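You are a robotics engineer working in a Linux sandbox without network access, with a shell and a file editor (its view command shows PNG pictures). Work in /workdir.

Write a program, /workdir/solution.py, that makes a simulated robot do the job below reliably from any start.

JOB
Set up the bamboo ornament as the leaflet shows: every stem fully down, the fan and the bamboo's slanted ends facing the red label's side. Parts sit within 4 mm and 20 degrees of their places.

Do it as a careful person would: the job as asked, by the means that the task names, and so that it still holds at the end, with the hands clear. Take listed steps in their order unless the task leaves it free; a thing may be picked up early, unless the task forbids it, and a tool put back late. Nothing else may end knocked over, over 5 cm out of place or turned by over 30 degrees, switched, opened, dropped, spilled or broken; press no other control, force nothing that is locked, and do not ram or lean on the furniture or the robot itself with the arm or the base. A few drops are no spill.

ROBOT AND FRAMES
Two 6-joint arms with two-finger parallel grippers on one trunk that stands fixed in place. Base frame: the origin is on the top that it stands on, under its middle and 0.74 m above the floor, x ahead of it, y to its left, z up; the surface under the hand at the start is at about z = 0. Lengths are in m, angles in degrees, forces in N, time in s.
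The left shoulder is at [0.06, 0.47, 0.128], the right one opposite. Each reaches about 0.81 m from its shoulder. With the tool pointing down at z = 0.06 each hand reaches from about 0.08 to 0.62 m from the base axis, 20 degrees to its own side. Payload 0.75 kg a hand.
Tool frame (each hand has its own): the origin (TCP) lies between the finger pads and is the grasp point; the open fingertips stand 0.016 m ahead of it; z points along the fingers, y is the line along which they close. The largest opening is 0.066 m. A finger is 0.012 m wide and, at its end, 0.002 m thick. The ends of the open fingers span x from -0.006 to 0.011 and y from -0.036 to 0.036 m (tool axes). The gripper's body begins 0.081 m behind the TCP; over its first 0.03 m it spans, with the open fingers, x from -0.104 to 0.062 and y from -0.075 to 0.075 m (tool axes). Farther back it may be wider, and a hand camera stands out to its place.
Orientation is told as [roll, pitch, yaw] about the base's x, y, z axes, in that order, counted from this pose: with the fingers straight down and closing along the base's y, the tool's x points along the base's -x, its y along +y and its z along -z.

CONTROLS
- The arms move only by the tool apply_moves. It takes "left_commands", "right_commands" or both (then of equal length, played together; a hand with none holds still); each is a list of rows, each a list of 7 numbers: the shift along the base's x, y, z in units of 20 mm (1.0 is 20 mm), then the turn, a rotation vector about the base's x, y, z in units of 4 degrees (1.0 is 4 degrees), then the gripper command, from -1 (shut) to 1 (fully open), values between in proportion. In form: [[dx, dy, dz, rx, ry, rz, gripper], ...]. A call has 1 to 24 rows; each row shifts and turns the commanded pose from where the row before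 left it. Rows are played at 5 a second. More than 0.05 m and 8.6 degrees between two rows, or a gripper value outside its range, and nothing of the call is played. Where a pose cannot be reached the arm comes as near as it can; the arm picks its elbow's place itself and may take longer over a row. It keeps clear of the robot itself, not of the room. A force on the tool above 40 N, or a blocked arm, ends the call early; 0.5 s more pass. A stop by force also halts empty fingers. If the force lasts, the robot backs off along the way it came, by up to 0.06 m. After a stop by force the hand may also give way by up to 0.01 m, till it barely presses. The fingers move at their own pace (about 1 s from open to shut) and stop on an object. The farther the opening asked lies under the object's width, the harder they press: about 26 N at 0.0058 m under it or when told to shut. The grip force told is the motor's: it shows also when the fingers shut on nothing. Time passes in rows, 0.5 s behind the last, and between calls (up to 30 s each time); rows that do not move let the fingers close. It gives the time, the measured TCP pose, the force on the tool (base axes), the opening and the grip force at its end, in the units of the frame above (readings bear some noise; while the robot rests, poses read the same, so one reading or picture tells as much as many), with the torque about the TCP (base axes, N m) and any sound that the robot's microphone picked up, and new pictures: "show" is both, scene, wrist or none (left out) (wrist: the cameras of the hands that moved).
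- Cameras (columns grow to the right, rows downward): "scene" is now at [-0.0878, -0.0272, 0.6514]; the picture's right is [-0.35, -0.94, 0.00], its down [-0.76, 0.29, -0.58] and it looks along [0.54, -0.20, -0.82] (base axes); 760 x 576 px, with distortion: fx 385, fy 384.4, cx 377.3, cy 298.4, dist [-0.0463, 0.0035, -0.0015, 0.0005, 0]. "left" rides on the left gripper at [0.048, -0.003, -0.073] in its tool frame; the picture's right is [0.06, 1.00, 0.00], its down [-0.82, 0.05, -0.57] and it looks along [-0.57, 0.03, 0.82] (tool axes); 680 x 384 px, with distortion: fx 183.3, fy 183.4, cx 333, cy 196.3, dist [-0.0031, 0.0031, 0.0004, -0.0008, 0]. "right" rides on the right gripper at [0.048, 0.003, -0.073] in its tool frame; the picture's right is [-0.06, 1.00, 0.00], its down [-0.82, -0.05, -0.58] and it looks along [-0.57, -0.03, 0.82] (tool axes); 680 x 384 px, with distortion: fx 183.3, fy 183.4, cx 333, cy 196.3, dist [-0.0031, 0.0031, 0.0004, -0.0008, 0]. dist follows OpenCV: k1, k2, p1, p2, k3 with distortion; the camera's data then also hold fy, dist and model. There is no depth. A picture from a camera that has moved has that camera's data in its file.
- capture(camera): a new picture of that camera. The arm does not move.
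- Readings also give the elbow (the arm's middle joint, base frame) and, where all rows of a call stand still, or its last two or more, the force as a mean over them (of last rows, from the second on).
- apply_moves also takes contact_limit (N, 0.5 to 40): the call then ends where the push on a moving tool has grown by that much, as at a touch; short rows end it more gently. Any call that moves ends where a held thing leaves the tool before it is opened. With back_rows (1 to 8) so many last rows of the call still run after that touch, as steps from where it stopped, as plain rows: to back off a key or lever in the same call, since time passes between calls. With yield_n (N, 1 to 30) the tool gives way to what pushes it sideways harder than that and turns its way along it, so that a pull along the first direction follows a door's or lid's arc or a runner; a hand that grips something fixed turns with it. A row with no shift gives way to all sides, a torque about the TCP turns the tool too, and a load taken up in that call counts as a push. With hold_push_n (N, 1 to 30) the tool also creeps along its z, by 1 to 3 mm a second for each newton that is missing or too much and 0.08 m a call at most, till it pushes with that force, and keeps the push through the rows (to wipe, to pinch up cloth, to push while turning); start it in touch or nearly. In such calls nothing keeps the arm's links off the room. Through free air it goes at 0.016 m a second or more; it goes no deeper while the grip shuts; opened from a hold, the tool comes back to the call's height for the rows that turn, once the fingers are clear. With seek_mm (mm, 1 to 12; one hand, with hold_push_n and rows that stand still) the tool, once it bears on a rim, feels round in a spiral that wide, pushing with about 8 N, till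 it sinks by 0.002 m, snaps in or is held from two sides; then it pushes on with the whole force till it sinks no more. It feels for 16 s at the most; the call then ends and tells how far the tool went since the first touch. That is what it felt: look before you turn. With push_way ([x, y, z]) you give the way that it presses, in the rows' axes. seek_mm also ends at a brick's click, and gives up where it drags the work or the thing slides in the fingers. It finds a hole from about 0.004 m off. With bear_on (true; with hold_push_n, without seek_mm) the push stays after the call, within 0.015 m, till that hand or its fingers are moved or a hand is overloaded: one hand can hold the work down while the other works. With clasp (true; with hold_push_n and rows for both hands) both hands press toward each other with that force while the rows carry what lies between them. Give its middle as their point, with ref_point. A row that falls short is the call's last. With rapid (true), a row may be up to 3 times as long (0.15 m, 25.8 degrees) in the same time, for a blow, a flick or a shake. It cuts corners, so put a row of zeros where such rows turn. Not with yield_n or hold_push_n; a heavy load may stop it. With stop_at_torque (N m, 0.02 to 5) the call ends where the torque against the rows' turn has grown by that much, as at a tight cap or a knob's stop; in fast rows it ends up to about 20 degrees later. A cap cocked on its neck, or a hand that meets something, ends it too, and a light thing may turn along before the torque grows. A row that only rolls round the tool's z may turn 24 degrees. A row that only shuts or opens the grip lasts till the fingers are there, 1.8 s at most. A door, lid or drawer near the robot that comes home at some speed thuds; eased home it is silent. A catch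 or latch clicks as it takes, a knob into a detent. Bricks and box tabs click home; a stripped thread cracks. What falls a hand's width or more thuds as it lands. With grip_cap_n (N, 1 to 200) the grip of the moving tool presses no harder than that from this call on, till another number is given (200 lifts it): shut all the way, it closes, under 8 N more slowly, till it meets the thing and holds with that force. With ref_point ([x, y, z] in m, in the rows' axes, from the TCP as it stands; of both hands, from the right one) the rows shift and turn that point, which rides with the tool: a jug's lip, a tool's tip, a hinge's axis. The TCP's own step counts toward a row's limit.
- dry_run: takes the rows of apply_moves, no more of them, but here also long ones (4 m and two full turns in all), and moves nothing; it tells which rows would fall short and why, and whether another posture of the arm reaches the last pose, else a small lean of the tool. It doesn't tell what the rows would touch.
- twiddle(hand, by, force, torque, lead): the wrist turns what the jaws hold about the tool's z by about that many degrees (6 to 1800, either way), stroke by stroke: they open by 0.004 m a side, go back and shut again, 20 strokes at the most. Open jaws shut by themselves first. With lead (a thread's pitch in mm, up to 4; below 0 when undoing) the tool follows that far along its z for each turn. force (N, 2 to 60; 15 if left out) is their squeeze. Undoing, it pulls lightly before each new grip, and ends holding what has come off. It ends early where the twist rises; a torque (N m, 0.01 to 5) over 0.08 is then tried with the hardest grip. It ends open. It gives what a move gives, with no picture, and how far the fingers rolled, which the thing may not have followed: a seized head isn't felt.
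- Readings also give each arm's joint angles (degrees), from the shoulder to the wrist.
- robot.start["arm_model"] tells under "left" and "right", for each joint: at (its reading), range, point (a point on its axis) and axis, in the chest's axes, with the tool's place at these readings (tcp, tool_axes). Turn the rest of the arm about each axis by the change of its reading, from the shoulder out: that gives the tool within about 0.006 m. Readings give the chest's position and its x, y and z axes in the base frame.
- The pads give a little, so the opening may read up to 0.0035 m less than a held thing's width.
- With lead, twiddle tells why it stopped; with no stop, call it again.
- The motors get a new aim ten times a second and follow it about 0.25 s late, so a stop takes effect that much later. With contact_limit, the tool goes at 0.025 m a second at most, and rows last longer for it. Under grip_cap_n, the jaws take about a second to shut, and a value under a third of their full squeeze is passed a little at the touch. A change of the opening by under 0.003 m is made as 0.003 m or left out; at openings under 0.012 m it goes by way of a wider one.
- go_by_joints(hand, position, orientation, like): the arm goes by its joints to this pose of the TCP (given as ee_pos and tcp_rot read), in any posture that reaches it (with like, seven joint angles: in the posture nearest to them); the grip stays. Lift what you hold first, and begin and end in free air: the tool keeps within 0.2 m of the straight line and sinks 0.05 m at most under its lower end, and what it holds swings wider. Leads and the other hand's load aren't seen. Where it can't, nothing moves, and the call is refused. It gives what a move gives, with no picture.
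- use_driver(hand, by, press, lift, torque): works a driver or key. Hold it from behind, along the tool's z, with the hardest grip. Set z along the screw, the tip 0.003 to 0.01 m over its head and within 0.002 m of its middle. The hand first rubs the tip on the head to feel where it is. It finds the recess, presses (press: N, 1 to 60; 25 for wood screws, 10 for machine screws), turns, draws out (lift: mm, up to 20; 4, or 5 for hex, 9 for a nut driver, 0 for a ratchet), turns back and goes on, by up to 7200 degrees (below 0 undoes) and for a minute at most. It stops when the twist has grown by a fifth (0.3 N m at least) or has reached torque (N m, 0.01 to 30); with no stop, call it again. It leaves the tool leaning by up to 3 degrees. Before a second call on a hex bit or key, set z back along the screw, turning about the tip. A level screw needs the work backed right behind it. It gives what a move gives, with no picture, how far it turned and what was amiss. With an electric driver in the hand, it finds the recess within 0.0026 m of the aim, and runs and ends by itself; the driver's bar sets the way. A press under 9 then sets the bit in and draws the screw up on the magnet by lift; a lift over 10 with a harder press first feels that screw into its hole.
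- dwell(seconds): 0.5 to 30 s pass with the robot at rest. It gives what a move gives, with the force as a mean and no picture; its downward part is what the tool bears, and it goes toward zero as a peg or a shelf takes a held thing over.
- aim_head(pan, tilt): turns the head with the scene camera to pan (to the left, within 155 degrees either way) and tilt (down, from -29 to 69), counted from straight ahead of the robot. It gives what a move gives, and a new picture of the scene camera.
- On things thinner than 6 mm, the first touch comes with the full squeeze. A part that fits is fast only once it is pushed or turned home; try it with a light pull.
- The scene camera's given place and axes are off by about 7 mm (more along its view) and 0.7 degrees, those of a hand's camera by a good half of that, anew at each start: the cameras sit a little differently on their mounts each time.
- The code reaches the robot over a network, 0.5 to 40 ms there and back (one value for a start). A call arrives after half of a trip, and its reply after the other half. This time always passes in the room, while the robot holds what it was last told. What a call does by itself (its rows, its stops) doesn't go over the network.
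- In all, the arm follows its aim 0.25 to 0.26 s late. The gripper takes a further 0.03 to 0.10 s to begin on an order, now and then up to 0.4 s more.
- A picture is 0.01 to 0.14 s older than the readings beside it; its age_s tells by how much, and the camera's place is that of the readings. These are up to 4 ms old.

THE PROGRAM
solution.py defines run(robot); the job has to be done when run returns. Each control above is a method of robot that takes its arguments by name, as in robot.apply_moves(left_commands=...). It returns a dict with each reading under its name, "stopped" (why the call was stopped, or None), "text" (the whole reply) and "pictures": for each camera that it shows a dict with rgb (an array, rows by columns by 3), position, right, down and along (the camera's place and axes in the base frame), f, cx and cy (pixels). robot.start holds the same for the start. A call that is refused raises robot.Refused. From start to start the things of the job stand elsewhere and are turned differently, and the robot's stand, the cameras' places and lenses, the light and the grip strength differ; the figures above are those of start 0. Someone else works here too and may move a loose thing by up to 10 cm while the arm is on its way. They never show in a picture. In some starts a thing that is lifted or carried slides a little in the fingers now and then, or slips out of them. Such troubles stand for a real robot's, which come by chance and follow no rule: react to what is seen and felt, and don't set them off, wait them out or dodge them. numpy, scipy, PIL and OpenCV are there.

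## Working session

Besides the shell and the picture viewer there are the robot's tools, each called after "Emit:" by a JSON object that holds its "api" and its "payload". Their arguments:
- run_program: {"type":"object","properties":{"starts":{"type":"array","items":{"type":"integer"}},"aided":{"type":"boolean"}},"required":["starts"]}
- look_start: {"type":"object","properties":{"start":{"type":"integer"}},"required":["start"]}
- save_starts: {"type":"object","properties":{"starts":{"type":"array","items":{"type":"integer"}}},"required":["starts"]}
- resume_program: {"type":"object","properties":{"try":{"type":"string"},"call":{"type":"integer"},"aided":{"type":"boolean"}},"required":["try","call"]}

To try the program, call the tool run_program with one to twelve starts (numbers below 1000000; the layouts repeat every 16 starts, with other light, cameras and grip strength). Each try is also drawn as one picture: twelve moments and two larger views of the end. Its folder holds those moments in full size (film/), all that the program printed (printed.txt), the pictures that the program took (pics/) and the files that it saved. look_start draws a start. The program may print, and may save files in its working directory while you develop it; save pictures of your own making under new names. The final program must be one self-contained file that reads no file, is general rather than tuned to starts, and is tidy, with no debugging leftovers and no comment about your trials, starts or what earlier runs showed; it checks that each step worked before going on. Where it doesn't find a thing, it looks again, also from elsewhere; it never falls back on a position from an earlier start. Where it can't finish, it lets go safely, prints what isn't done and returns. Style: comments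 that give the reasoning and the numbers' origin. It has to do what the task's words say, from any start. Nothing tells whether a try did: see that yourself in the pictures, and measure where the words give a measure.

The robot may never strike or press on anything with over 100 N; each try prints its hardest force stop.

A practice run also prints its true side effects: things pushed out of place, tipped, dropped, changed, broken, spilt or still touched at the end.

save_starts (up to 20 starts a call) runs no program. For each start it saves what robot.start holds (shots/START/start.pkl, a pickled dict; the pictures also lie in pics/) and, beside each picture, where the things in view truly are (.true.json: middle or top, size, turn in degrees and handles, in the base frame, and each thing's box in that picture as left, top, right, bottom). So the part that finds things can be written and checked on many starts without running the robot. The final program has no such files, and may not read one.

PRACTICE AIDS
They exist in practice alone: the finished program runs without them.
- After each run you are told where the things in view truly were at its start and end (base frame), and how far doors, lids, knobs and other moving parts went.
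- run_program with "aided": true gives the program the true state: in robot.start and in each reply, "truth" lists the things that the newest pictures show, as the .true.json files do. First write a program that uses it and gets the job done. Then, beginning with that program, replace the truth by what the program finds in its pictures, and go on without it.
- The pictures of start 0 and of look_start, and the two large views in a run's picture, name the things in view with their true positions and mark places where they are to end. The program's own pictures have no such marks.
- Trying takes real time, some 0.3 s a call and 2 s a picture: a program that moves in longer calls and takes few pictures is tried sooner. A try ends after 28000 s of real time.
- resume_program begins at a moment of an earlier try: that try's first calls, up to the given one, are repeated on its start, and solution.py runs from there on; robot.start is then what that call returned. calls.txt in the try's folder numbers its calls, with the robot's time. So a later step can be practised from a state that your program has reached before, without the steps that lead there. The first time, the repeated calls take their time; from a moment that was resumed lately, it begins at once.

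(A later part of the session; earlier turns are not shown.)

```bash
cd /workdir && python summ.py 017 | cut -c1-220 | head -90
```

```text
## 017_start50 ['END 794.8 338 pictures 118 cpu 137.11521029 r 79260.47031378746 []']
  214 5 berry lower (0.6 0.5 8.1|2.3) (-0.5 0.0 4.7|2.0) (-1.2 0.4 1.6|3.1) (-0.2 0.6 -1.0|7.1) (1.7 2.2 -0.8|12.0) (1.4 0.5 0.1|-0.3)
## 017_start52 ['END 769.7 348 pictures 129 cpu 107.425617131 r 79239.13427591324 []']
  90 2 tall  [272 c95 cpu51 r78563] insert ('right', 'turned 160')
  179 3 pine  base False [0. 0. 0.]
## 017_start57 ['END 2627.3 762 pictures 327 cpu 492.442086503 r 81511.209379673 []']
  38 0 short [169 c44 cpu34 r78386] recover ('TROUBLE', Trouble('something holds the left hand up'), [0.066, 0.0258])
  82 2 tall  STOPPED stopped in row 2 (left hand): the held thing left the tool; the commanded pose is now the measured one 286.4 call 114 0.0 [ 0. 1.1 -0.3]
  83 2 tall  [286 c114 cpu47 r78561] recover ('TROUBLE', Trouble('the left arm was stopped: stopped in row 2 (left hand): the held thing left the tool; the commanded pose is now the measured one'), [0.05
  84 2 tall  [288 c115 cpu47 r78563] search
  96 2 tall  [336 c127 cpu53 r78616] take_stock 5
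  121 2 tall  [359 c136 cpu58 r78644] insert ('right', 'turned 160')
  161 2 tall  [479 c183 cpu74 r78812] recover ('TROUBLE', Unseen('the tall bamboo is not seen in the fingers'), [0.0264, 0.066])
  162 2 tall  [482 c184 cpu74 r78815] put_down
  163 2 tall  [499 c190 cpu76 r78837] search
  175 2 tall  [541 c201 cpu84 r78882] take_stock 5
  185 2 tall  tall bamboo LOST
  193 2 tall  [692 c230 cpu122 r79059] search
  204 2 tall  [747 c242 cpu129 r79116] take_stock 5
  214 2 tall  tall bamboo LOST
  222 2 tall  [867 c264 cpu161 r79256] search
  234 2 tall  [915 c273 cpu168 r79311] take_stock 5
  244 2 tall  tall bamboo LOST
  252 2 tall  [1010 c292 cpu193 r79418] search
  263 2 tall  [1062 c303 cpu199 r79469] take_stock 5
  273 2 tall  tall bamboo LOST
  281 2 tall  [1172 c325 cpu227 r79602] search
  292 2 tall  [1216 c334 cpu234 r79646] take_stock 5
  302 2 tall  tall bamboo LOST
  310 2 tall  [1331 c357 cpu262 r79780] search
  322 2 tall  [1376 c366 cpu269 r79829] take_stock 5
  332 2 tall  tall bamboo LOST
  340 2 tall  [1501 c391 cpu297 r79975] search
  342 2 tall  base True [-0.6 -1. -0.3]
  353 2 tall  [1541 c400 cpu303 r80022] take_stock 5
  363 2 tall  tall bamboo LOST
  371 2 tall  [1685 c430 cpu336 r80199] search
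  383 2 tall  [1724 c438 cpu341 r80241] take_stock 5
  393 2 tall  tall bamboo LOST
  401 2 tall  [1842 c462 cpu372 r80395] search
  412 2 tall  [1877 c469 cpu377 r80438] take_stock 5
  422 2 tall  tall bamboo LOST
  430 2 tall  [2018 c494 cpu414 r80620] search
  442 2 tall  [2064 c502 cpu420 r80679] take_stock 5
  468 2 tall  base True [ 0.9 -1.1 0.2]
  540 4 pine  base False [0. 0. 0.]
  656 8 kale  lower (0.4 0.9 -2.1|1.7) (-0.1 1.4 -1.9|-3.1) (0.6 0.2 -2.2|0.9) (1.1 -2.1 5.2|-2.6)
## 017_start58 ['END 694.9 320 pictures 117 cpu 93.305508099 r 79147.15575814247 []']
  116 3 pine  base True [-0.4 -1.4 0.1]
  284 8 kale  base True [-0.1 1.1 -0. ]
## 017_start61 ['END 741.5 335 pictures 117 cpu 101.121143698 r 79155.81014919281 []']
  79 2 tall  base True [-1.6 -1.9 -0. ]
  85 2 tall  lower (-0.9 1.6 10.1|1.6) (-0.8 0.7 3.0|2.5) (-0.1 0.5 0.4|2.0) (0.2 0.4 0.4|5.6) (0.5 -1.0 0.6|-4.9)
  90 2 tall  base True [ 0.5 1.5 -0. ]
  107 3 pine  base True [ 0.9 2.4 -0.1]
  113 3 pine  base True [-0. -1.7 0.2]
  144 4 pine  base True [-0.1 1. 0.2]
  150 4 pine  base True [-0.8 -1.3 -0.2]
  226 7 gold  base True [ 0.7 -1. -0.3]
## 017_start62 ['END 684.6 312 pictures 114 cpu 90.217459855 r 79118.93972802162 []']
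## 017_start67 ['END 703.5 320 pictures 118 cpu 91.809713212 r 79121.14143037796 []']
  137 4 pine  base False [0. 0. 0.]
  268 8 kale  base False [0. 0. 0.]
## 017_start71 ['END 682.0 318 pictures 113 cpu 95.70693497 r 79072.0485496521 []']
```

```bash
cd /workdir && wc -l runs/017_start57/log.txt && cut -c1-200 runs/017_start57/log.txt | head -150
```

```text
683 runs/017_start57/log.txt
[0 c0 cpu2 r78145] survey 
[106 c25 cpu12 r78272] take_stock 15
    find tall bamboo 15 0.79/567 [407.6  91.9   5.8] [0. 0. 1.]
    find middle bamboo 15 0.64/589 [385.9 -16.4   5.1] [0. 0. 1.]
    find short bamboo 15 0.68/304 [395.4  38.    5.8] [ 0. -0.  1.]
    find plum blossom sprig 15 0.96/258 [ 303.8 -396.7    5.4] [ 0. -0.  1.]
    find berry sprig 15 1.34/207 [ 300.5 -324.4    5.6] [ 0. -0.  1.]
    find gold fan 15 0.76/206 [315.1  13.2   6.5] [ 0. -0.  1.]
    find kale rosette 15 1.34/200 [ 121.9 -104.2    1. ] [0. 0. 1.]
    find pine sprig 15 1.08/280 [ 220.4 -296.    14.7] [-0.2 -1.   0. ]
    find pine sprig 15 0.73/147 [ 250.5 -593.7   24.3] [ 0.8  0.6 -0.1]
    find pine sprig 16 1.09/228 [ 405.6 -494.5   13.6] [-0.8 -0.5 -0. ]
     take_stock -> 
       short bamboo [395.3  37.5   5.8] [0. 0. 1.] -149 
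       middle bamboo [385.9 -16.3   5.5] [0. 0. 1.] -32 
       tall bamboo [407.8  91.9   5.6] [0. 0. 1.] -65 
       pine sprig [ 219.9 -295.7   12.8] [-0.2 -1.   0. ] -10 
       pine sprig [ 405.6 -494.5   13.5] [-0.8 -0.5 -0. ] 123 
       berry sprig [ 300.6 -324.6    5.5] [ 0. -0.  1.] -113 
       plum blossom sprig [ 303.7 -396.9    5.1] [ 0. -0.  1.] 28 
       gold fan [315.1  13.1   6.5] [ 0. -0.  1.] 119 
       kale rosette [ 121.9 -104.1    0.8] [ 0. -0.  1.] 75 
       stands [((83, 64), array([362. ,  44.7])), ((64, 64), array([ 340.3, -359.1]))] leaflet (array([ 494.7, -233.6]), -100)
     survey -> ([0.41, 0.32, 0.3, 0.34, 0.51, 0.34, 0.56, 0.45, 0.27, 0.38, 0.26, 0.32, 0.38, 0.26], array([ 304.9, -178.1]), np.float64(-160.0154025607423), [array([ 1.7,  0.3, -0.2, -3.6, -1.9,  3.8
[132 c27 cpu32 r78341] fill ================ 0 short bamboo
     first_grasp -> cost 2.9
[132 c27 cpu32 r78342] pick ('left', 'short bamboo', 'h86 t60 d0 az130', 'TRUE [ 2.9 -0.7  0.7] tilt 0/1 yaw -152.0/-149')
      fit#44 short [16] 1.01/201  [-0.2  0.5 -0.2  0.3  0.6 -1.4] TRUE [ 2.5 -0.3  0.9] tilt 0/0 yaw -152.0/-150 col 0.59
       settle [-2.8  1.2  0.8 -1.1  0.8 -1. ] 1 [-0.1 -0.1  0.2 -0.2 -0.  -0.2]
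       settle [-0.4 -0.   0.4 -0.  -0.1  0.3] 0 [-0.4 -0.   0.4 -0.  -0.1  0.3]
       shut 25.8 28.7
      fit#45 short [17] 0.98/182  [-0.7 -0.2  0.1  0.3  0.4 -0.7] TRUE [ 4.1 -1.7 -0.1] tilt 1/1 yaw -152.0/-151
     pick -> width 25.8 force [ 0.5 -0.5 -6. ]
     seating -> cost 0.6
[156 c38 cpu33 r78367] insert ('left', 'turned 0')
      fit#46 short [18, 19] 0.93/221  [ 0.8 -0.1 -0.   0.1 -0.3  0.1] TRUE [ 0.3  0.3 -0.5] tilt 1/1 yaw -161.0/-160
     sight -> foot [-0.9 -1.  28. ] axis [-0.3  0.8]
[169 c44 cpu34 r78386] recover ('TROUBLE', Trouble('something holds the left hand up'), [0.066, 0.0258])
     seating -> cost 5.2
[170 c45 cpu34 r78387] insert ('left', 'turned 0')
      fit#47 short [20, 21] 0.94/253  [ 0.2 -0.3 -0.  -0.1  0.4 -0. ] TRUE [-0.2  1.2 -0.3] tilt 1/1 yaw -161.0/-160
     sight -> foot [-0.2  1.5 15.8] axis [ 0.5 -0.6]
       settle [ 5.2  0.5  3.6 -0.2  0.7  0.2] 1 [ 2.5  1.1  2.3 -0.5  0.5 -0.1]
      fit#48 short [22, 23] 0.97/259  [-0.2  0.3 -0.7 -0.  -0.2  0.8] TRUE [-0.3  0.4 -0.1] tilt 1/1 yaw -161.0/-160
     sight -> foot [ 0.9 -0.3 13.6] axis [-0.4  0.4]
     lower (1.2 -0.0 8.2|-0.2) (0.5 -0.1 5.6|0.4) (-0.0 -0.3 2.2|0.3) (0.2 0.2 -6.5|0.2) (-0.5 0.6 -6.7|-1.7) (-0.7 0.7 -9.5|2.3) (-0.1 0.1 -5.1|-4.6) (-1.2 -0.0 -9.0|0.0) (-1.2 0.3 -14.2|1.9) (-0.5 -
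      fit#49 short [24, 25] 1.00/284  [-0.5 -0.1  0.   0.2  0.1 -0.8] TRUE [0.1 0.4 0.5] tilt 1/1 yaw -161.0/-160
     sight -> foot [ -0.6   0.2 -23. ] axis [-0.7  0.8]
      fit#50 short [26, 27] 0.88/353  [-0.2 -0.3  0.1 -0.3 -0.2 -3. ] TRUE [-1.1  0.5  0.5] tilt 0/0 yaw -164.0/-163 col 0.11
     verify -> short  z 0.1 yaw -4
[200 c71 cpu36 r78439] fill ================ 1 middle bamboo
     first_grasp -> cost 1.4
[200 c71 cpu37 r78440] pick ('right', 'middle bamboo', 'h88 t0 d0 az180', 'TRUE [ 1.4 -1.   1. ] tilt 0/0 yaw -32.0/-32')
      fit#51 middl [28] 0.96/243  [ 1.  -0.1  1.   0.2  0.1  1.6] TRUE [ 0.6 -0.4 -0.1] tilt 0/0 yaw -32.0/-31 col 0.41
       settle [ 0.9  0.8 -1.9  0.9  0.2  1.5] 1 [ 0.1  1.7  2.1 -0.5  0.1  0.2]
       settle [-0.8 -0.  -0.4 -0.1 -0.1  0.1] 0 [-0.8 -0.  -0.4 -0.1 -0.1  0.1]
       shut 26.6 29.0
      fit#52 middl [29] 0.81/233  [ 0.2  0.2  0.2 -0.5 -0.3 -0.5] TRUE [ 0.6 -0.  -0.3] tilt 1/1 yaw -32.0/-31
     pick -> width 26.6 force [-11.9 -14.9  -5.2]
     seating -> cost 0.7
[228 c82 cpu40 r78472] insert ('right', 'turned 0')
      fit#53 middl [30, 31] 0.76/308  [ 0.1  0.7 -0.4 -0.1 -0.1 -0.1] TRUE [ 0.4 -0.3 -0. ] tilt 0/0 yaw -160.0/-160
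     sight -> foot [ 9.1 11.5 20.5] axis [-0.1 -0.2]
       settle [-12.2   7.4   1.5  -0.1  -0.2  -0.3] 1 [-1.1  0.8 -0.9 -0.  -0.3  0.2]
      fit#54 middl [32, 33] 0.71/303  [-0.4 -0.3  0.   0.2  0.2  0.1] TRUE [ 0.6 -0.6  0.2] tilt 0/0 yaw -160.0/-160
      fit#55 middl [32, 33] 0.72/302  [-0.4 -0.4  0.   0.2  0.2  0.1] TRUE [ 0.6 -0.6  0.2] tilt 0/0 yaw -160.0/-160
      fit#56 middl [32, 33] 0.72/302  [-0.4 -0.4  0.   0.2  0.2  0.1] TRUE [ 0.6 -0.6  0.2] tilt 0/0 yaw -160.0/-160
      fit#57 middl [32, 33] 0.72/302  [-0.4 -0.4  0.   0.2  0.2  0.1] TRUE [ 0.6 -0.6  0.2] tilt 0/0 yaw -160.0/-160
     sight -> foot [-1.1 -0.3 12.3] axis [ 0.3 -0.1]
     lower (0.3 0.2 7.4|3.0) (-0.7 -0.8 3.4|3.2) (-0.8 0.1 0.1|2.4) (-0.2 0.6 -4.0|3.0) (-0.4 0.4 -6.8|3.5) (-0.7 0.1 -12.3|2.7) (-1.1 -0.0 -17.3|3.8)
      fit#58 middl [34, 35] 0.80/247  [-0.1  0.1 -0.1  0.5  0.3  0.4] TRUE [ 0.5 -0.1 -0.8] tilt 0/1 yaw -160.0/-159
     sight -> foot [ -1.9   0.3 -17.7] axis [ 1.  -0.3]
      fit#59 middl [36, 37] 0.77/319  [ 0.3 -0.2 -0.1 -0.2 -0.1  0.7] TRUE [ 0.5 -0.   0.6] tilt 0/0 yaw -161.0/-158 col 0.34
     verify -> middl  z -0.1 yaw 2
[263 c104 cpu45 r78533] fill ================ 2 tall bamboo
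     first_grasp -> cost 3.5
[263 c104 cpu46 r78534] pick ('left', 'tall bamboo', 'h146 t70 d-7 az60', 'TRUE [ 2.7 -2.   0.9] tilt 0/0 yaw -67.0/-65')
      fit#60 tall  [38] 0.84/202  [ 0.3 -1.5  0.1 -0.5  0.4 -1.6] TRUE [ 3.9 -1.   0.8] tilt 0/1 yaw -67.0/-66 col 0.26
       settle [ 4.   1.7  3.  -1.  -0.8 -1.1] 1 [-0.7  0.6 -0.6 -0.  -0.2  0. ]
       settle [-1.   0.1  0.6 -0.   0.4 -0.5] 0 [-1.   0.1  0.6 -0.   0.4 -0.5]
       shut 26.4 29.1
   STOPPED stopped in row 2 (left hand): the held thing left the tool; the commanded pose is now the measured one 286.4 call 114 0.0 [ 0.   1.1 -0.3]
[286 c114 cpu47 r78561] recover ('TROUBLE', Trouble('the left arm was stopped: stopped in row 2 (left hand): the held thing left the tool; the commanded pose is now the measured one'), [0.0566, 0.0])
[288 c115 cpu47 r78563] search 
      fit#61 block [40, 42, 43, 41] 0.38/641  [-1.4 -1.7  0.   0.   0.  -1.2] 
      fit#62 short [39, 40, 41, 42, 43] 0.64/215  [-0.1  0.3 -0.6 -0.2  0.2  2.1] TRUE [-1.3  0.8  1.1] tilt 0/1 yaw -164.0/-161 col 0.16
      fit#63 middl [39, 40, 41, 42, 43] 0.60/326  [ 0.2 -0.8 -0.2 -0.7 -0.4 -0.6] TRUE [ 0.9 -0.7  0.8] tilt 0/1 yaw -161.0/-159 col 0.51
      fit#64 pine  [39, 40, 41, 42, 43] 1.07/76  [ 0.3 -0.4  1.5 -0.  -0.4  0. ] TRUE [-1.4  2.   1.4] tilt 90/90 yaw -12.0/-11 col 0.47
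      fit#65 pine  [39, 40, 41, 42, 43] 1.11/83  [ 0.1  0.3  0.1  0.  -0.6  0. ] TRUE [-4.   0.2  2. ] tilt 90/89 yaw -58.0/124 col 0.46
      fit#66 berry [39, 40, 41, 42, 43] 1.08/88  [ 0.3  0.4  0.1  0.2 -0.3  0. ] TRUE [-1.4  0.4  0.4] tilt 0/0 yaw -88.0/-113 col 0.38
      fit#67 plum  [39, 40, 41, 42, 43] 0.94/65  [ 0.4  0.1  0.1  0.1 -0.2  0. ] TRUE [-2.7 -0.5  1.3] tilt 0/0 yaw -88.0/28 col 0.03
      fit#68 gold  [39, 40, 41, 42, 43] 0.95/140  [ 3.1 -3.9 -0.4 -1.3 -0.4  2.1] TRUE [ 2.1 -0.3 -0.1] tilt 0/1 yaw -62.0/121 col 0.13
      fit#69 kale  [39, 40, 41, 42, 43] 1.28/132  [-0.3 -0.6 -0.6 -0.2 -0.3  0. ] TRUE [ 1.2  2.4 -0.2] tilt 0/0 yaw -65.0/75 col 0.34
      fit#70 block [39, 40, 41, 42, 43] 0.46/636  [-5.8  1.6  0.   0.   0.   0.4] 
      fit#71 block [39, 40, 41, 42, 43] 0.55/239  [ 0.   3.5  0.   0.   0.  -0.2] 
[336 c127 cpu53 r78616] take_stock 5
    find tall bamboo 5 0.87/546 [409.6  98.1   6.2] [ 0. -0.  1.]
     take_stock -> 
       short bamboo [ 290.5 -188.3   35.1] [ 0. -0.  1.] -163 
       middle bamboo [ 322.  -176.8   34.9] [ 0. -0.  1.] -158 
       tall bamboo [409.6  98.1   6.1] [ 0. -0.  1.] -8 
       pine sprig [ 219.9 -295.7   12.8] [-0.2 -1.   0. ] -10 
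       pine sprig [ 405.6 -494.5   13.5] [-0.8 -0.5 -0. ] 123 
       berry sprig [ 300.6 -324.6    5.5] [ 0. -0.  1.] -113 
       plum blossom sprig [ 303.7 -396.9    5.1] [ 0. -0.  1.] 28 
       gold fan [315.1  13.1   6.5] [ 0. -0.  1.] 119 
       kale rosette [ 121.9 -104.1    0.8] [ 0. -0.  1.] 75 
       stands [((83, 64), array([362. ,  44.7])), ((64, 64), array([ 340.3, -359.1]))] leaflet (array([ 494.7, -233.6]), -100)
     first_grasp -> cost 4.4
[336 c127 cpu56 r78620] pick ('right', 'tall bamboo', 'h146 t40 d0 az80', 'TRUE [ 3.  -2.   0.4] tilt 0/0 yaw -10.0/-8')
      fit#80 tall  [44] 0.94/251  [ 0.2 -1.4  0.5  0.3  0.1 -0. ] TRUE [ 3.  -0.5 -0.1] tilt 0/0 yaw -10.0/-8 col 0.60
       settle [-1.6  0.3 -0.6  0.2  0.8 -0.4] 0 [-1.6  0.3 -0.6  0.2  0.8 -0.4]
       settle [-0.1 -0.6  0.9  0.2 -0.1  0.2] 0 [-0.1 -0.6  0.9  0.2 -0.1  0.2]
       shut 26.0 28.9
      fit#81 tall  [45] 0.25/236  [-0.3  0.2 -1.2 -0.8 -2.  -4.1] TRUE [  1.8  -1.2 -26.5] tilt 1/2 yaw -3.0/-13
      fit#82 tall  [45] 0.74/230  [ -4.4  -0.6 -23.5   0.   -3.   -4.8] TRUE [ 2.9  1.7 -4.3] tilt 1/3 yaw -3.0/-13
      fit#83 tall  [45] 0.94/239  [ -0.6  -0.2 -27.2  -0.8  -1.4   5.9] TRUE [ 2.  -0.6 -0.6] tilt 1/2 yaw -3.0/-3
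      fit#84 tall  [45] 0.94/239  [ -0.6  -0.2 -27.2  -0.8  -1.4   5.9] TRUE [ 2.  -0.6 -0.6] tilt 1/2 yaw -3.0/-3
     pick -> width 25.8 force [ -7.8 -11.8  -5.5]
     seating -> cost 6.9
[359 c136 cpu58 r78644] insert ('right', 'turned 160')
      fit#85 tall  [46, 47] 0.85/323  [ 0.7  0.3 -0.   0.4  0.3  0.2] TRUE [-0.2 -0.1 -0.7] tilt 1/1 yaw 0.0/0
     sight -> foot [-1.5 -0.7 -0.8] axis [0.6 0.4]
      fit#86 tall  [48, 49] 0.81/251 BLIND [-0.3 -0.7  0.7  0.1 -0.1 -0.2] TRUE [-0.9  0.9 -1. ] tilt 0/0 yaw 0.0/-0
     sight -> foot [ 11.  -10.5  28.5] axis [-0.1 -0.1]
       settle [  2.1 -13.8 -10.2   0.1  -0.1   0. ] 1 [-0.6 -0.5 -0.6 -0.2 -0.3 -0.1]
      fit#87 tall  [50, 51] 0.76/242  [-0.6  0.5 -0.2 -0.  -0.3  0.4] TRUE [-0.2  0.9 -1.1] tilt 1/0 yaw -1.0/0
     sight -> foot [-0.9  0.5 10.6] axis [0.3 0.1]
     lower (0.3 1.1 3.6|2.3) (-0.7 0.2 1.0|3.4) (0.4 0.3 -3.5|0.8) (0.1 -0.1 -5.9|3.0) (-0.4 0.0 -11.6|4.4) (-0.7 -0.5 -17.5|3.0)
      fit#88 tall  [52, 53] 0.77/248  [ 0.1  0.4 -0.1  0.   0.2 -0.1] TRUE [-0.3 -0.2 -0.5] tilt 1/1 yaw -1.0/0
     sight -> foot [ -1.2  -0.8 -18. ] axis [0.5 0.3]
      fit#89 tall  [54, 55] 0.66/227  [-0.4  0.2  0.3  0.3  0.1 -0.8] TRUE [-0.4 -0.1  0.2] tilt 0/0 yaw -1.0/-1 col -0.10
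      fit#90 tall  [56, 54, 55] 0.72/438  [-0.4  0.1  0.3  0.3  0.2 -0.1] TRUE [-0.7 -0.4  0.2] tilt 0/0 yaw -1.0/0 col 0.16
      fit#91 tall  [57, 56, 54, 55] 0.68/537  [-0.4 -0.   0.2  0.2  0.2 -0.2] TRUE [-1.1 -0.1  0.3] tilt 0/0 yaw -1.0/0 col 0.10
     verify -> tall   z 0.2 yaw 160
     first_grasp -> cost 1.5
[425 c166 cpu63 r78737] pick ('right', 'tall bamboo', 'h146 t0 d-7 az270', 'TRUE [-1.1 -0.1  0.3] tilt 0/0 yaw -1.0/0')
      fit#92 tall  [58] 0.66/135  [-0.1  0.4 -0.2 -0.4  0.3 -0.3] TRUE [-1.1 -0.5  0.5] tilt 0/1 yaw -1.0/-0 col -0.19
       settle [ 0.4 -0.9 -1.8 -0.4  0.4 -0.4] 0 [ 0.4 -0.9 -1.8 -0.4  0.4 -0.4]
       settle [-0.2  0.1  0.9 -0.1  0.1 -0.2] 0 [-0.2  0.1  0.9 -0.1  0.1 -0.2]
       shut 26.6 28.9
      fit#93 tall  [59] 0.43/107  [ 0.7  0.1 -1.9  0.2  2.   1.2] TRUE [-0.9 -1.   1.7] tilt 0/2 yaw -1.0/1
      fit#94 tall  [59] 0.43/106  [ 1.6  0.2 -3.8  0.1  2.4  0. ] TRUE [-0.9 -0.6  3.5] tilt 0/2 yaw -1.0/-0
      fit#95 tall  [59] 0.44/106  [ 1.7  0.1 -4.2  0.1  2.5 -0.3] TRUE [-0.9 -0.5  3.9] tilt 0/2 yaw -1.0/-1
      fit#96 tall  [59] 0.43/106  [ 1.8  0.2 -4.4  0.1  2.5 -0.3] TRUE [-0.9 -0.5  4.1] tilt 0/2 yaw -1.0/-1
     pick -> width 26.6 force [-0.7  0.5 -5.1]
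     seating -> cost 1.0
[438 c173 cpu64 r78753] insert ('right', 'turned 0')
      fit#97 tall  [60, 61] 0.35/153  [ 0.3  0.1  0.5  0.2  0.5 -0.5] TRUE [-1.4 -0.1 -0.7] tilt 1/1 yaw -167.0/-161
      fit#98 tall  [60, 61] 0.35/153  [ 0.4  0.   0.6  0.2  0.6 -0.9] TRUE [-1.4 -0.1 -0.8] tilt 1/1 yaw -167.0/-161
```

```bash
cd /workdir && sed -n 150,225p runs/017_start57/log.txt | cut -c1-190; echo ...; sed -n 428,475p runs/017_start57/log.txt | cut -c1-190
```

```text
      fit#98 tall  [60, 61] 0.35/153  [ 0.4  0.   0.6  0.2  0.6 -0.9] TRUE [-1.4 -0.1 -0.8] tilt 1/1 yaw -167.0/-161
      fit#99 tall  [60, 61] 0.34/153  [ 0.3  0.2  0.6  0.1  0.5 -0.5] TRUE [-1.3 -0.  -0.7] tilt 1/0 yaw -167.0/-161
      fit#100 tall  [60, 61] 0.34/153  [ 0.3  0.1  0.6  0.1  0.5 -1.8] TRUE [-1.4 -0.1 -0.8] tilt 1/1 yaw -167.0/-162
      fit#101 tall  [60, 61, 62] 0.34/162  [ 0.6 -0.2  0.6  0.1  0.6 -0.9] TRUE [-1.3 -0.2 -0.7] tilt 1/1 yaw -167.0/-161
      fit#102 tall  [60, 61, 62] 0.35/164  [ 0.6 -0.3  0.6  0.1  0.7 -0.3] TRUE [-1.3 -0.2 -0.7] tilt 1/1 yaw -167.0/-160
      fit#103 tall  [60, 61, 62] 0.35/163  [ 0.6 -0.2  0.6  0.1  0.6 -2.2] TRUE [-1.3 -0.2 -0.7] tilt 1/1 yaw -167.0/-162
      fit#104 tall  [60, 61, 62] 0.35/164  [ 0.7 -0.2  0.6  0.1  0.6  0.4] TRUE [-1.3 -0.2 -0.7] tilt 1/1 yaw -167.0/-160
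      fit#105 tall  [60, 61, 62, 63] 0.35/169  [ 1.1 -0.3  0.3  0.2  0.7 -0.5] TRUE [-1.3 -1.1 -0.9] tilt 1/1 yaw -167.0/-161
      fit#106 tall  [60, 61, 62, 63] 0.36/171  [ 1.1 -0.4  0.3  0.2  0.7  0.2] TRUE [-1.4 -1.2 -0.9] tilt 1/1 yaw -167.0/-160
      fit#107 tall  [60, 61, 62, 63] 0.36/169  [ 1.2 -0.4  0.4  0.2  0.7  8.7] TRUE [-1.3 -1.2 -0.9] tilt 1/1 yaw -167.0/-151
      fit#108 tall  [60, 61, 62, 63] 0.36/170  [ 1.2 -0.3  0.4  0.2  0.7  7.4] TRUE [-1.3 -1.2 -0.9] tilt 1/1 yaw -167.0/-153
[479 c183 cpu74 r78812] recover ('TROUBLE', Unseen('the tall bamboo is not seen in the fingers'), [0.0264, 0.066])
[482 c184 cpu74 r78815] put_down 
[499 c190 cpu76 r78837] search 
      fit#109 block [67, 68, 66, 64, 65] 0.49/515  [ 2.4 -1.9  0.   0.   0.  -1. ] 
      fit#110 short [64, 65, 66, 67, 68] 0.77/108  [ 0.7  0.   0.2 -0.1  0.7  0.2] TRUE [-0.3  0.7  0.3] tilt 0/1 yaw -164.0/-163 col 0.06
      fit#111 middl [64, 65, 66, 67, 68] 0.71/142  [ 0.3 -0.  -0.   0.5  0.2 -1.2] TRUE [0.8 0.  0.6] tilt 0/0 yaw -161.0/-160 col 0.28
      fit#112 pine  [64, 65, 66, 67, 68] 0.90/111  [ 0.2 -1.1  0.6  0.3 -0.2  0. ] TRUE [-1.6  0.6  1.8] tilt 90/90 yaw -12.0/-10 col 0.56
      fit#113 pine  [64, 65, 66, 67, 68] 1.05/100  [-0.7 -0.4  0.4 -0.2  0.9  0. ] TRUE [-3.5 -0.3  0.3] tilt 90/91 yaw -58.0/121 col 0.63
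      fit#114 berry [64, 65, 66, 67, 68] 0.95/60  [ 0.  -0.3 -0.1 -0.   0.3  0. ] TRUE [-0.6 -1.1  0.6] tilt 0/1 yaw -88.0/-113 col 0.38
      fit#115 plum  [64, 65, 66, 67, 68] 1.00/56  [ 0.1 -0.1  0.3  0.1  0.1  0. ] TRUE [-2.  -0.8  1.1] tilt 0/0 yaw -88.0/28 col 0.23
      fit#116 gold  [64, 65, 66, 67, 68] 0.76/126  [ 1.6 -4.4 -1.8 -0.1 -2.6 -4.3] TRUE [ 2.4 -0.6  1.3] tilt 0/3 yaw -62.0/115 col -0.05
      fit#117 kale  [64, 65, 66, 67, 68] 1.32/129  [ 0.3 -0.5  0.7 -0.1 -0.2  0. ] TRUE [ 1.5  1.2 -1.6] tilt 0/0 yaw -65.0/75 col 0.45
      fit#118 block [64, 65, 66, 67, 68] 0.47/451  [-5.1  1.4  0.   0.   0.   0.4] 
      fit#119 block [64, 65, 66, 67, 68] 0.82/229  [-0.3  0.9  0.   0.   0.  -0.1] 
[541 c201 cpu84 r78882] take_stock 5
    find tall bamboo 5 0.27/456 [ 93.5 152.4  11. ] [ 0.7 -0.7  0. ]
    find tall bamboo 8 0.34/331 [203.9  28.4  15.2] [-0.7  0.7 -0. ]
    find tall bamboo 10 0.38/415 [202.8  29.5  14.9] [-0.7  0.8 -0. ]
    find tall bamboo 15 0.32/525 [200.8  32.9  15.5] [-0.7  0.7 -0. ]
    find tall bamboo 20 0.29/569 [198.5  34.4  15. ] [-0.7  0.8 -0. ]
    find tall bamboo 23 0.29/559 [195.9  37.4  15. ] [-0.7  0.8 -0. ]
     take_stock -> 
       short bamboo [ 290.8 -188.9   35.1] [ 0. -0.  1.] -164 
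       middle bamboo [ 322.3 -177.5   34.9] [ 0. -0.  1.] -158 
       tall bamboo LOST 
       pine sprig [ 219.9 -295.7   12.8] [-0.2 -1.   0. ] -10 
       pine sprig [ 405.6 -494.5   13.5] [-0.8 -0.5 -0. ] 123 
       berry sprig [ 300.6 -324.6    5.5] [ 0. -0.  1.] -113 
       plum blossom sprig [ 303.7 -396.9    5.1] [ 0. -0.  1.] 28 
       gold fan [315.1  13.1   6.5] [ 0. -0.  1.] 119 
       kale rosette [ 121.9 -104.1    0.8] [ 0. -0.  1.] 75 
       stands [((83, 64), array([362. ,  44.7])), ((64, 64), array([ 340.3, -359.1]))] leaflet (array([ 494.7, -233.6]), -100)
[692 c230 cpu122 r79059] search 
      fit#142 short [87, 88, 89, 90, 91] 0.73/82  [ 0.2 -0.9  0.2 -0.1 -0.2  5.1] TRUE [-0.7 -0.3  0.3] tilt 0/1 yaw -164.0/-159 col 0.06
      fit#143 middl [87, 88, 89, 90, 91] 0.62/128  [-0.5  0.   0.4  0.4  0.4 -1. ] TRUE [ 0.  -0.1  0.2] tilt 0/0 yaw -161.0/-159 col -0.15
      fit#144 pine  [87, 88, 89, 90, 91] 1.12/138  [ 1.4  0.5  0.4  0.1 -1.   0. ] TRUE [-1.   0.8 -0.3] tilt 90/90 yaw -12.0/-12 col 0.60
      fit#145 pine  [87, 88, 89, 90, 91] 0.98/88  [-0.7 -1.  -0.4 -0.2  0.2  0. ] TRUE [-3.6 -0.7  0.2] tilt 90/90 yaw -58.0/122 col 0.43
      fit#146 berry [87, 88, 89, 90, 91] 1.11/86  [0.3 0.4 0.5 0.4 0.3 0. ] TRUE [-1.1  0.1 -0. ] tilt 0/0 yaw -88.0/-113 col 0.62
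      fit#147 plum  [87, 88, 89, 90, 91] 0.97/85  [ 0.3 -0.4  1.5 -0.6 -0.4  0. ] TRUE [-2.5  0.2 -0.1] tilt 0/0 yaw -88.0/28 col 0.38
      fit#148 gold  [87, 88, 89, 90, 91] 0.80/137  [ 2.5 -3.2 -0.9 -1.7 -0.5 -3.5] TRUE [2.8 0.3 0.4] tilt 0/2 yaw -62.0/115 col -0.14
      fit#149 kale  [87, 88, 89, 90, 91] 1.36/169  [ 0.4 -0.3  0.1 -0.   0.1  0. ] TRUE [ 1.9  1.7 -0.9] tilt 0/0 yaw -65.0/75 col 0.38
      fit#150 block [87, 88, 89, 90, 91] 0.46/565  [-5.2  1.1  0.   0.   0.   0.5] 
      fit#151 block [87, 88, 89, 90, 91] 0.61/261  [-0.3  0.2  0.   0.   0.  -0.1] 
[747 c242 cpu129 r79116] take_stock 5
    find tall bamboo 5 0.08/525 [ 46.6 142.4   7.5] [ 0.6 -0.6  0.5]
    find tall bamboo 8 0.09/469 [ 41.2 133.2  13.5] [ 0.6 -0.6  0.5]
    find tall bamboo 11 0.08/511 [ 40.6 133.2  13.6] [ 0.6 -0.6  0.5]
    find tall bamboo 14 0.08/503 [ 40.5 133.9  13. ] [ 0.6 -0.6  0.5]
    find tall bamboo 17 0.08/611 [ 41.9 134.4  11.2] [ 0.6 -0.6  0.5]
    find tall bamboo 20 0.08/603 [ 32.7 132.8  13.7] [ 0.7 -0.6  0.4]
     take_stock -> 
       short bamboo [ 291.  -188.3   35.1] [ 0. -0.  1.] -164 
       middle bamboo [ 322.6 -177.    34.9] [ 0. -0.  1.] -158 
       tall bamboo LOST 
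       pine sprig [ 219.9 -295.7   12.8] [-0.2 -1.   0. ] -10 
       pine sprig [ 405.6 -494.5   13.5] [-0.8 -0.5 -0. ] 123 
       berry sprig [ 300.6 -324.6    5.5] [ 0. -0.  1.] -113 
       plum blossom sprig [ 303.7 -396.9    5.1] [ 0. -0.  1.] 28 
       gold fan [315.1  13.1   6.5] [ 0. -0.  1.] 119 
       kale rosette [ 121.9 -104.1    0.8] [ 0. -0.  1.] 75 
       stands [((83, 64), array([362. ,  44.7])), ((64, 64), array([ 340.3, -359.1]))] leaflet (array([ 494.7, -233.6]), -100)
[867 c264 cpu161 r79256] search 
      fit#170 block [107, 111, 110, 109] 0.24/391  [ 3.1 -3.5  0.   0.   0.   1.3] 
      fit#171 short [107, 108, 109, 110, 111] 0.61/144  [ 0.2 -0.3  0.   0.6  0.6 -0.3] TRUE [-0.7  0.1  0.4] tilt 0/0 yaw -164.0/-164 col -0.11
      fit#172 middl [107, 108, 109, 110, 111] 0.74/182  [ 0.6 -0.7  0.2  0.5 -0.5 -2.6] TRUE [ 1.2 -0.5  0.4] tilt 0/1 yaw -161.0/-161 col 0.12
...
       kale rosette [ 121.9 -104.1    0.8] [ 0. -0.  1.] 75 
       stands [((64, 64), array([ 340.3, -359.1])), ((83, 64), array([363.8,  50.4]))] leaflet (array([ 494.7, -233.6]), -100)
[2018 c494 cpu414 r80620] search 
      fit#427 block [236, 234, 232, 235] 0.11/367  [-7.2  1.9  0.   0.   0.   0.6] 
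      fit#428 short [232, 233, 234, 235, 236] 0.00/0  [0. 0. 0. 0. 0. 0.] TRUE [-1.1  0.5  0.5] tilt 0/0 yaw -164.0/-164 col 0.00
      fit#429 middl [232, 233, 234, 235, 236] 0.00/0  [0. 0. 0. 0. 0. 0.] TRUE [ 0.4 -0.   0.6] tilt 0/0 yaw -161.0/-158 col -0.05
      fit#430 pine  [232, 233, 234, 235, 236] 1.25/201  [ 0.8  0.5 -0.1  0.2 -0.9  0. ] TRUE [-1.6  1.1  0.2] tilt 90/90 yaw -12.0/-12 col 0.84
      fit#431 pine  [232, 233, 234, 235, 236] 1.45/7  [ 0.1 -0.2 -0.6 -0.2 -0.2  0. ] TRUE [-4.8  0.3  1.5] tilt 90/90 yaw -58.0/123 col 0.10
      fit#432 berry [232, 233, 234, 235, 236] 1.45/76  [-0.7 -0.2 -0.   0.  -0.1  0. ] TRUE [-1.6 -0.   0.6] tilt 0/0 yaw -88.0/-113 col 0.29
      fit#433 plum  [232, 233, 234, 235, 236] 1.18/119  [ 0.1  0.3  0.6  0.1 -0.2  0. ] TRUE [-2.7  0.3  0.7] tilt 0/0 yaw -88.0/28 col 0.55
      fit#434 gold  [232, 233, 234, 235, 236] 1.14/149  [ 3.3 -5.2 -0.9  0.6 -0.3 -3.9] TRUE [1.6 0.2 0.4] tilt 0/1 yaw -62.0/115 col 0.58
      fit#435 kale  [232, 233, 234, 235, 236] 1.32/254  [1.  0.3 0.2 0.1 0.2 0. ] TRUE [ 1.6  2.  -1. ] tilt 0/0 yaw -65.0/75 col 0.47
      fit#436 block [232, 233, 234, 235, 236] 0.64/361  [-0.1 -0.3  0.   0.   0.  -0.1] 
      fit#437 block [232, 233, 234, 235, 236] 0.54/357  [ 0.2 -0.7  0.   0.   0.  -0. ] 
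[2064 c502 cpu420 r80679] take_stock 5
    find tall bamboo 5 0.34/403 [196.   38.7  14.1] [-0.6  0.8 -0. ]
    find tall bamboo 6 0.44/411 [ 79.  176.5  14.3] [ 0.6 -0.8 -0. ]
    find tall bamboo 8 0.43/581 [ 79.  176.2  14.7] [ 0.6 -0.8 -0. ]
    find tall bamboo 13 0.54/516 [ 78.7 175.6  14.9] [ 0.7 -0.8 -0. ]
     take_stock -> 
       short bamboo [ 290.1 -187.5   35.1] [ 0. -0.  1.] -164 
       middle bamboo [ 321.7 -176.1   34.9] [ 0. -0.  1.] -158 
       tall bamboo [ 78.6 175.5  14.9] [ 0.7 -0.8 -0. ] 41 
       pine sprig [ 219.9 -295.7   12.8] [-0.2 -1.   0. ] -10 
       pine sprig [ 405.6 -494.5   13.5] [-0.8 -0.5 -0. ] 123 
       berry sprig [ 300.6 -324.6    5.5] [ 0. -0.  1.] -113 
       plum blossom sprig [ 303.7 -396.9    5.1] [ 0. -0.  1.] 28 
       gold fan [315.1  13.1   6.5] [ 0. -0.  1.] 119 
       kale rosette [ 121.9 -104.1    0.8] [ 0. -0.  1.] 75 
       stands [((64, 64), array([ 340.3, -359.1])), ((83, 64), array([363.8,  50.4]))] leaflet (array([ 494.7, -233.6]), -100)
     first_grasp -> cost 4.3
[2130 c516 cpu435 r80765] pick ('right', 'tall bamboo', 'h104 t50 d-7 az260', 'TRUE [ 3.5  0.4 -0.2] tilt 90/90 yaw 40.0/41')
      fit#453 tall  [245] 0.85/146  [ 0.1  1.6  0.5 -0.3  0.4 -0.9] TRUE [ 3.3  1.  -1.8] tilt 90/90 yaw 40.0/41 col -0.04
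       settle [ 0.2 -0.9 -0.3 -0.5  0.5 -0.7] 0 [ 0.2 -0.9 -0.3 -0.5  0.5 -0.7]
       settle [ 0.2 -1.2  0.7  0.1  0.   0. ] 0 [ 0.2 -1.2  0.7  0.1  0.   0. ]
       shut 26.0 29.2
      fit#454 tall  [246] 0.77/120  [-0.8 -0.1 -0.3  0.3  0.2  1.9] TRUE [ 2.1  1.8 -3.1] tilt 90/90 yaw 40.0/40
     pick -> width 26.0 force [-0.5 -0.5 -6.5]
     seating -> cost 2.5
[2150 c525 cpu435 r80791] insert ('right', 'turned 0')
      base True [ 0.9 -1.1  0.2]
      fit#455 tall  [247, 248] 0.64/196  [ 1.9  0.8 -1.6 -0.9 -1.8  1.4] TRUE [-0.1  0.4  0.1] tilt 3/2 yaw -158.0/-158
      fit#456 tall  [247, 248] 0.66/193  [ 1.7  0.3 -1.7 -0.5 -1.9  2.2] TRUE [-0.4  0.5  0.2] tilt 3/2 yaw -158.0/-158
      fit#457 tall  [247, 248] 0.64/198  [ 1.9  0.8 -1.6 -0.9 -1.8  2.2] TRUE [-0.   0.4  0.1] tilt 3/2 yaw -158.0/-158
      fit#458 tall  [247, 248] 0.66/196  [ 1.7  0.4 -1.7 -0.6 -1.9  2.3] TRUE [-0.4  0.5  0.2] tilt 3/2 yaw -158.0/-157
     sight -> foot [-0.1  4.5 -2.4] axis [-1.1 -2. ]
      fit#459 tall  [249, 250] 0.53/180  [-0.7 -0.2  0.5 -0.1  0.2  0.7] TRUE [-1.   0.2 -0.1] tilt 1/1 yaw -159.0/-159
      fit#460 tall  [249, 250] 0.52/183  [ 0.1 -0.1  0.4 -0.1  2.  -3.9] TRUE [-0.9 -0.  -0. ] tilt 1/2 yaw -159.0/-164
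```

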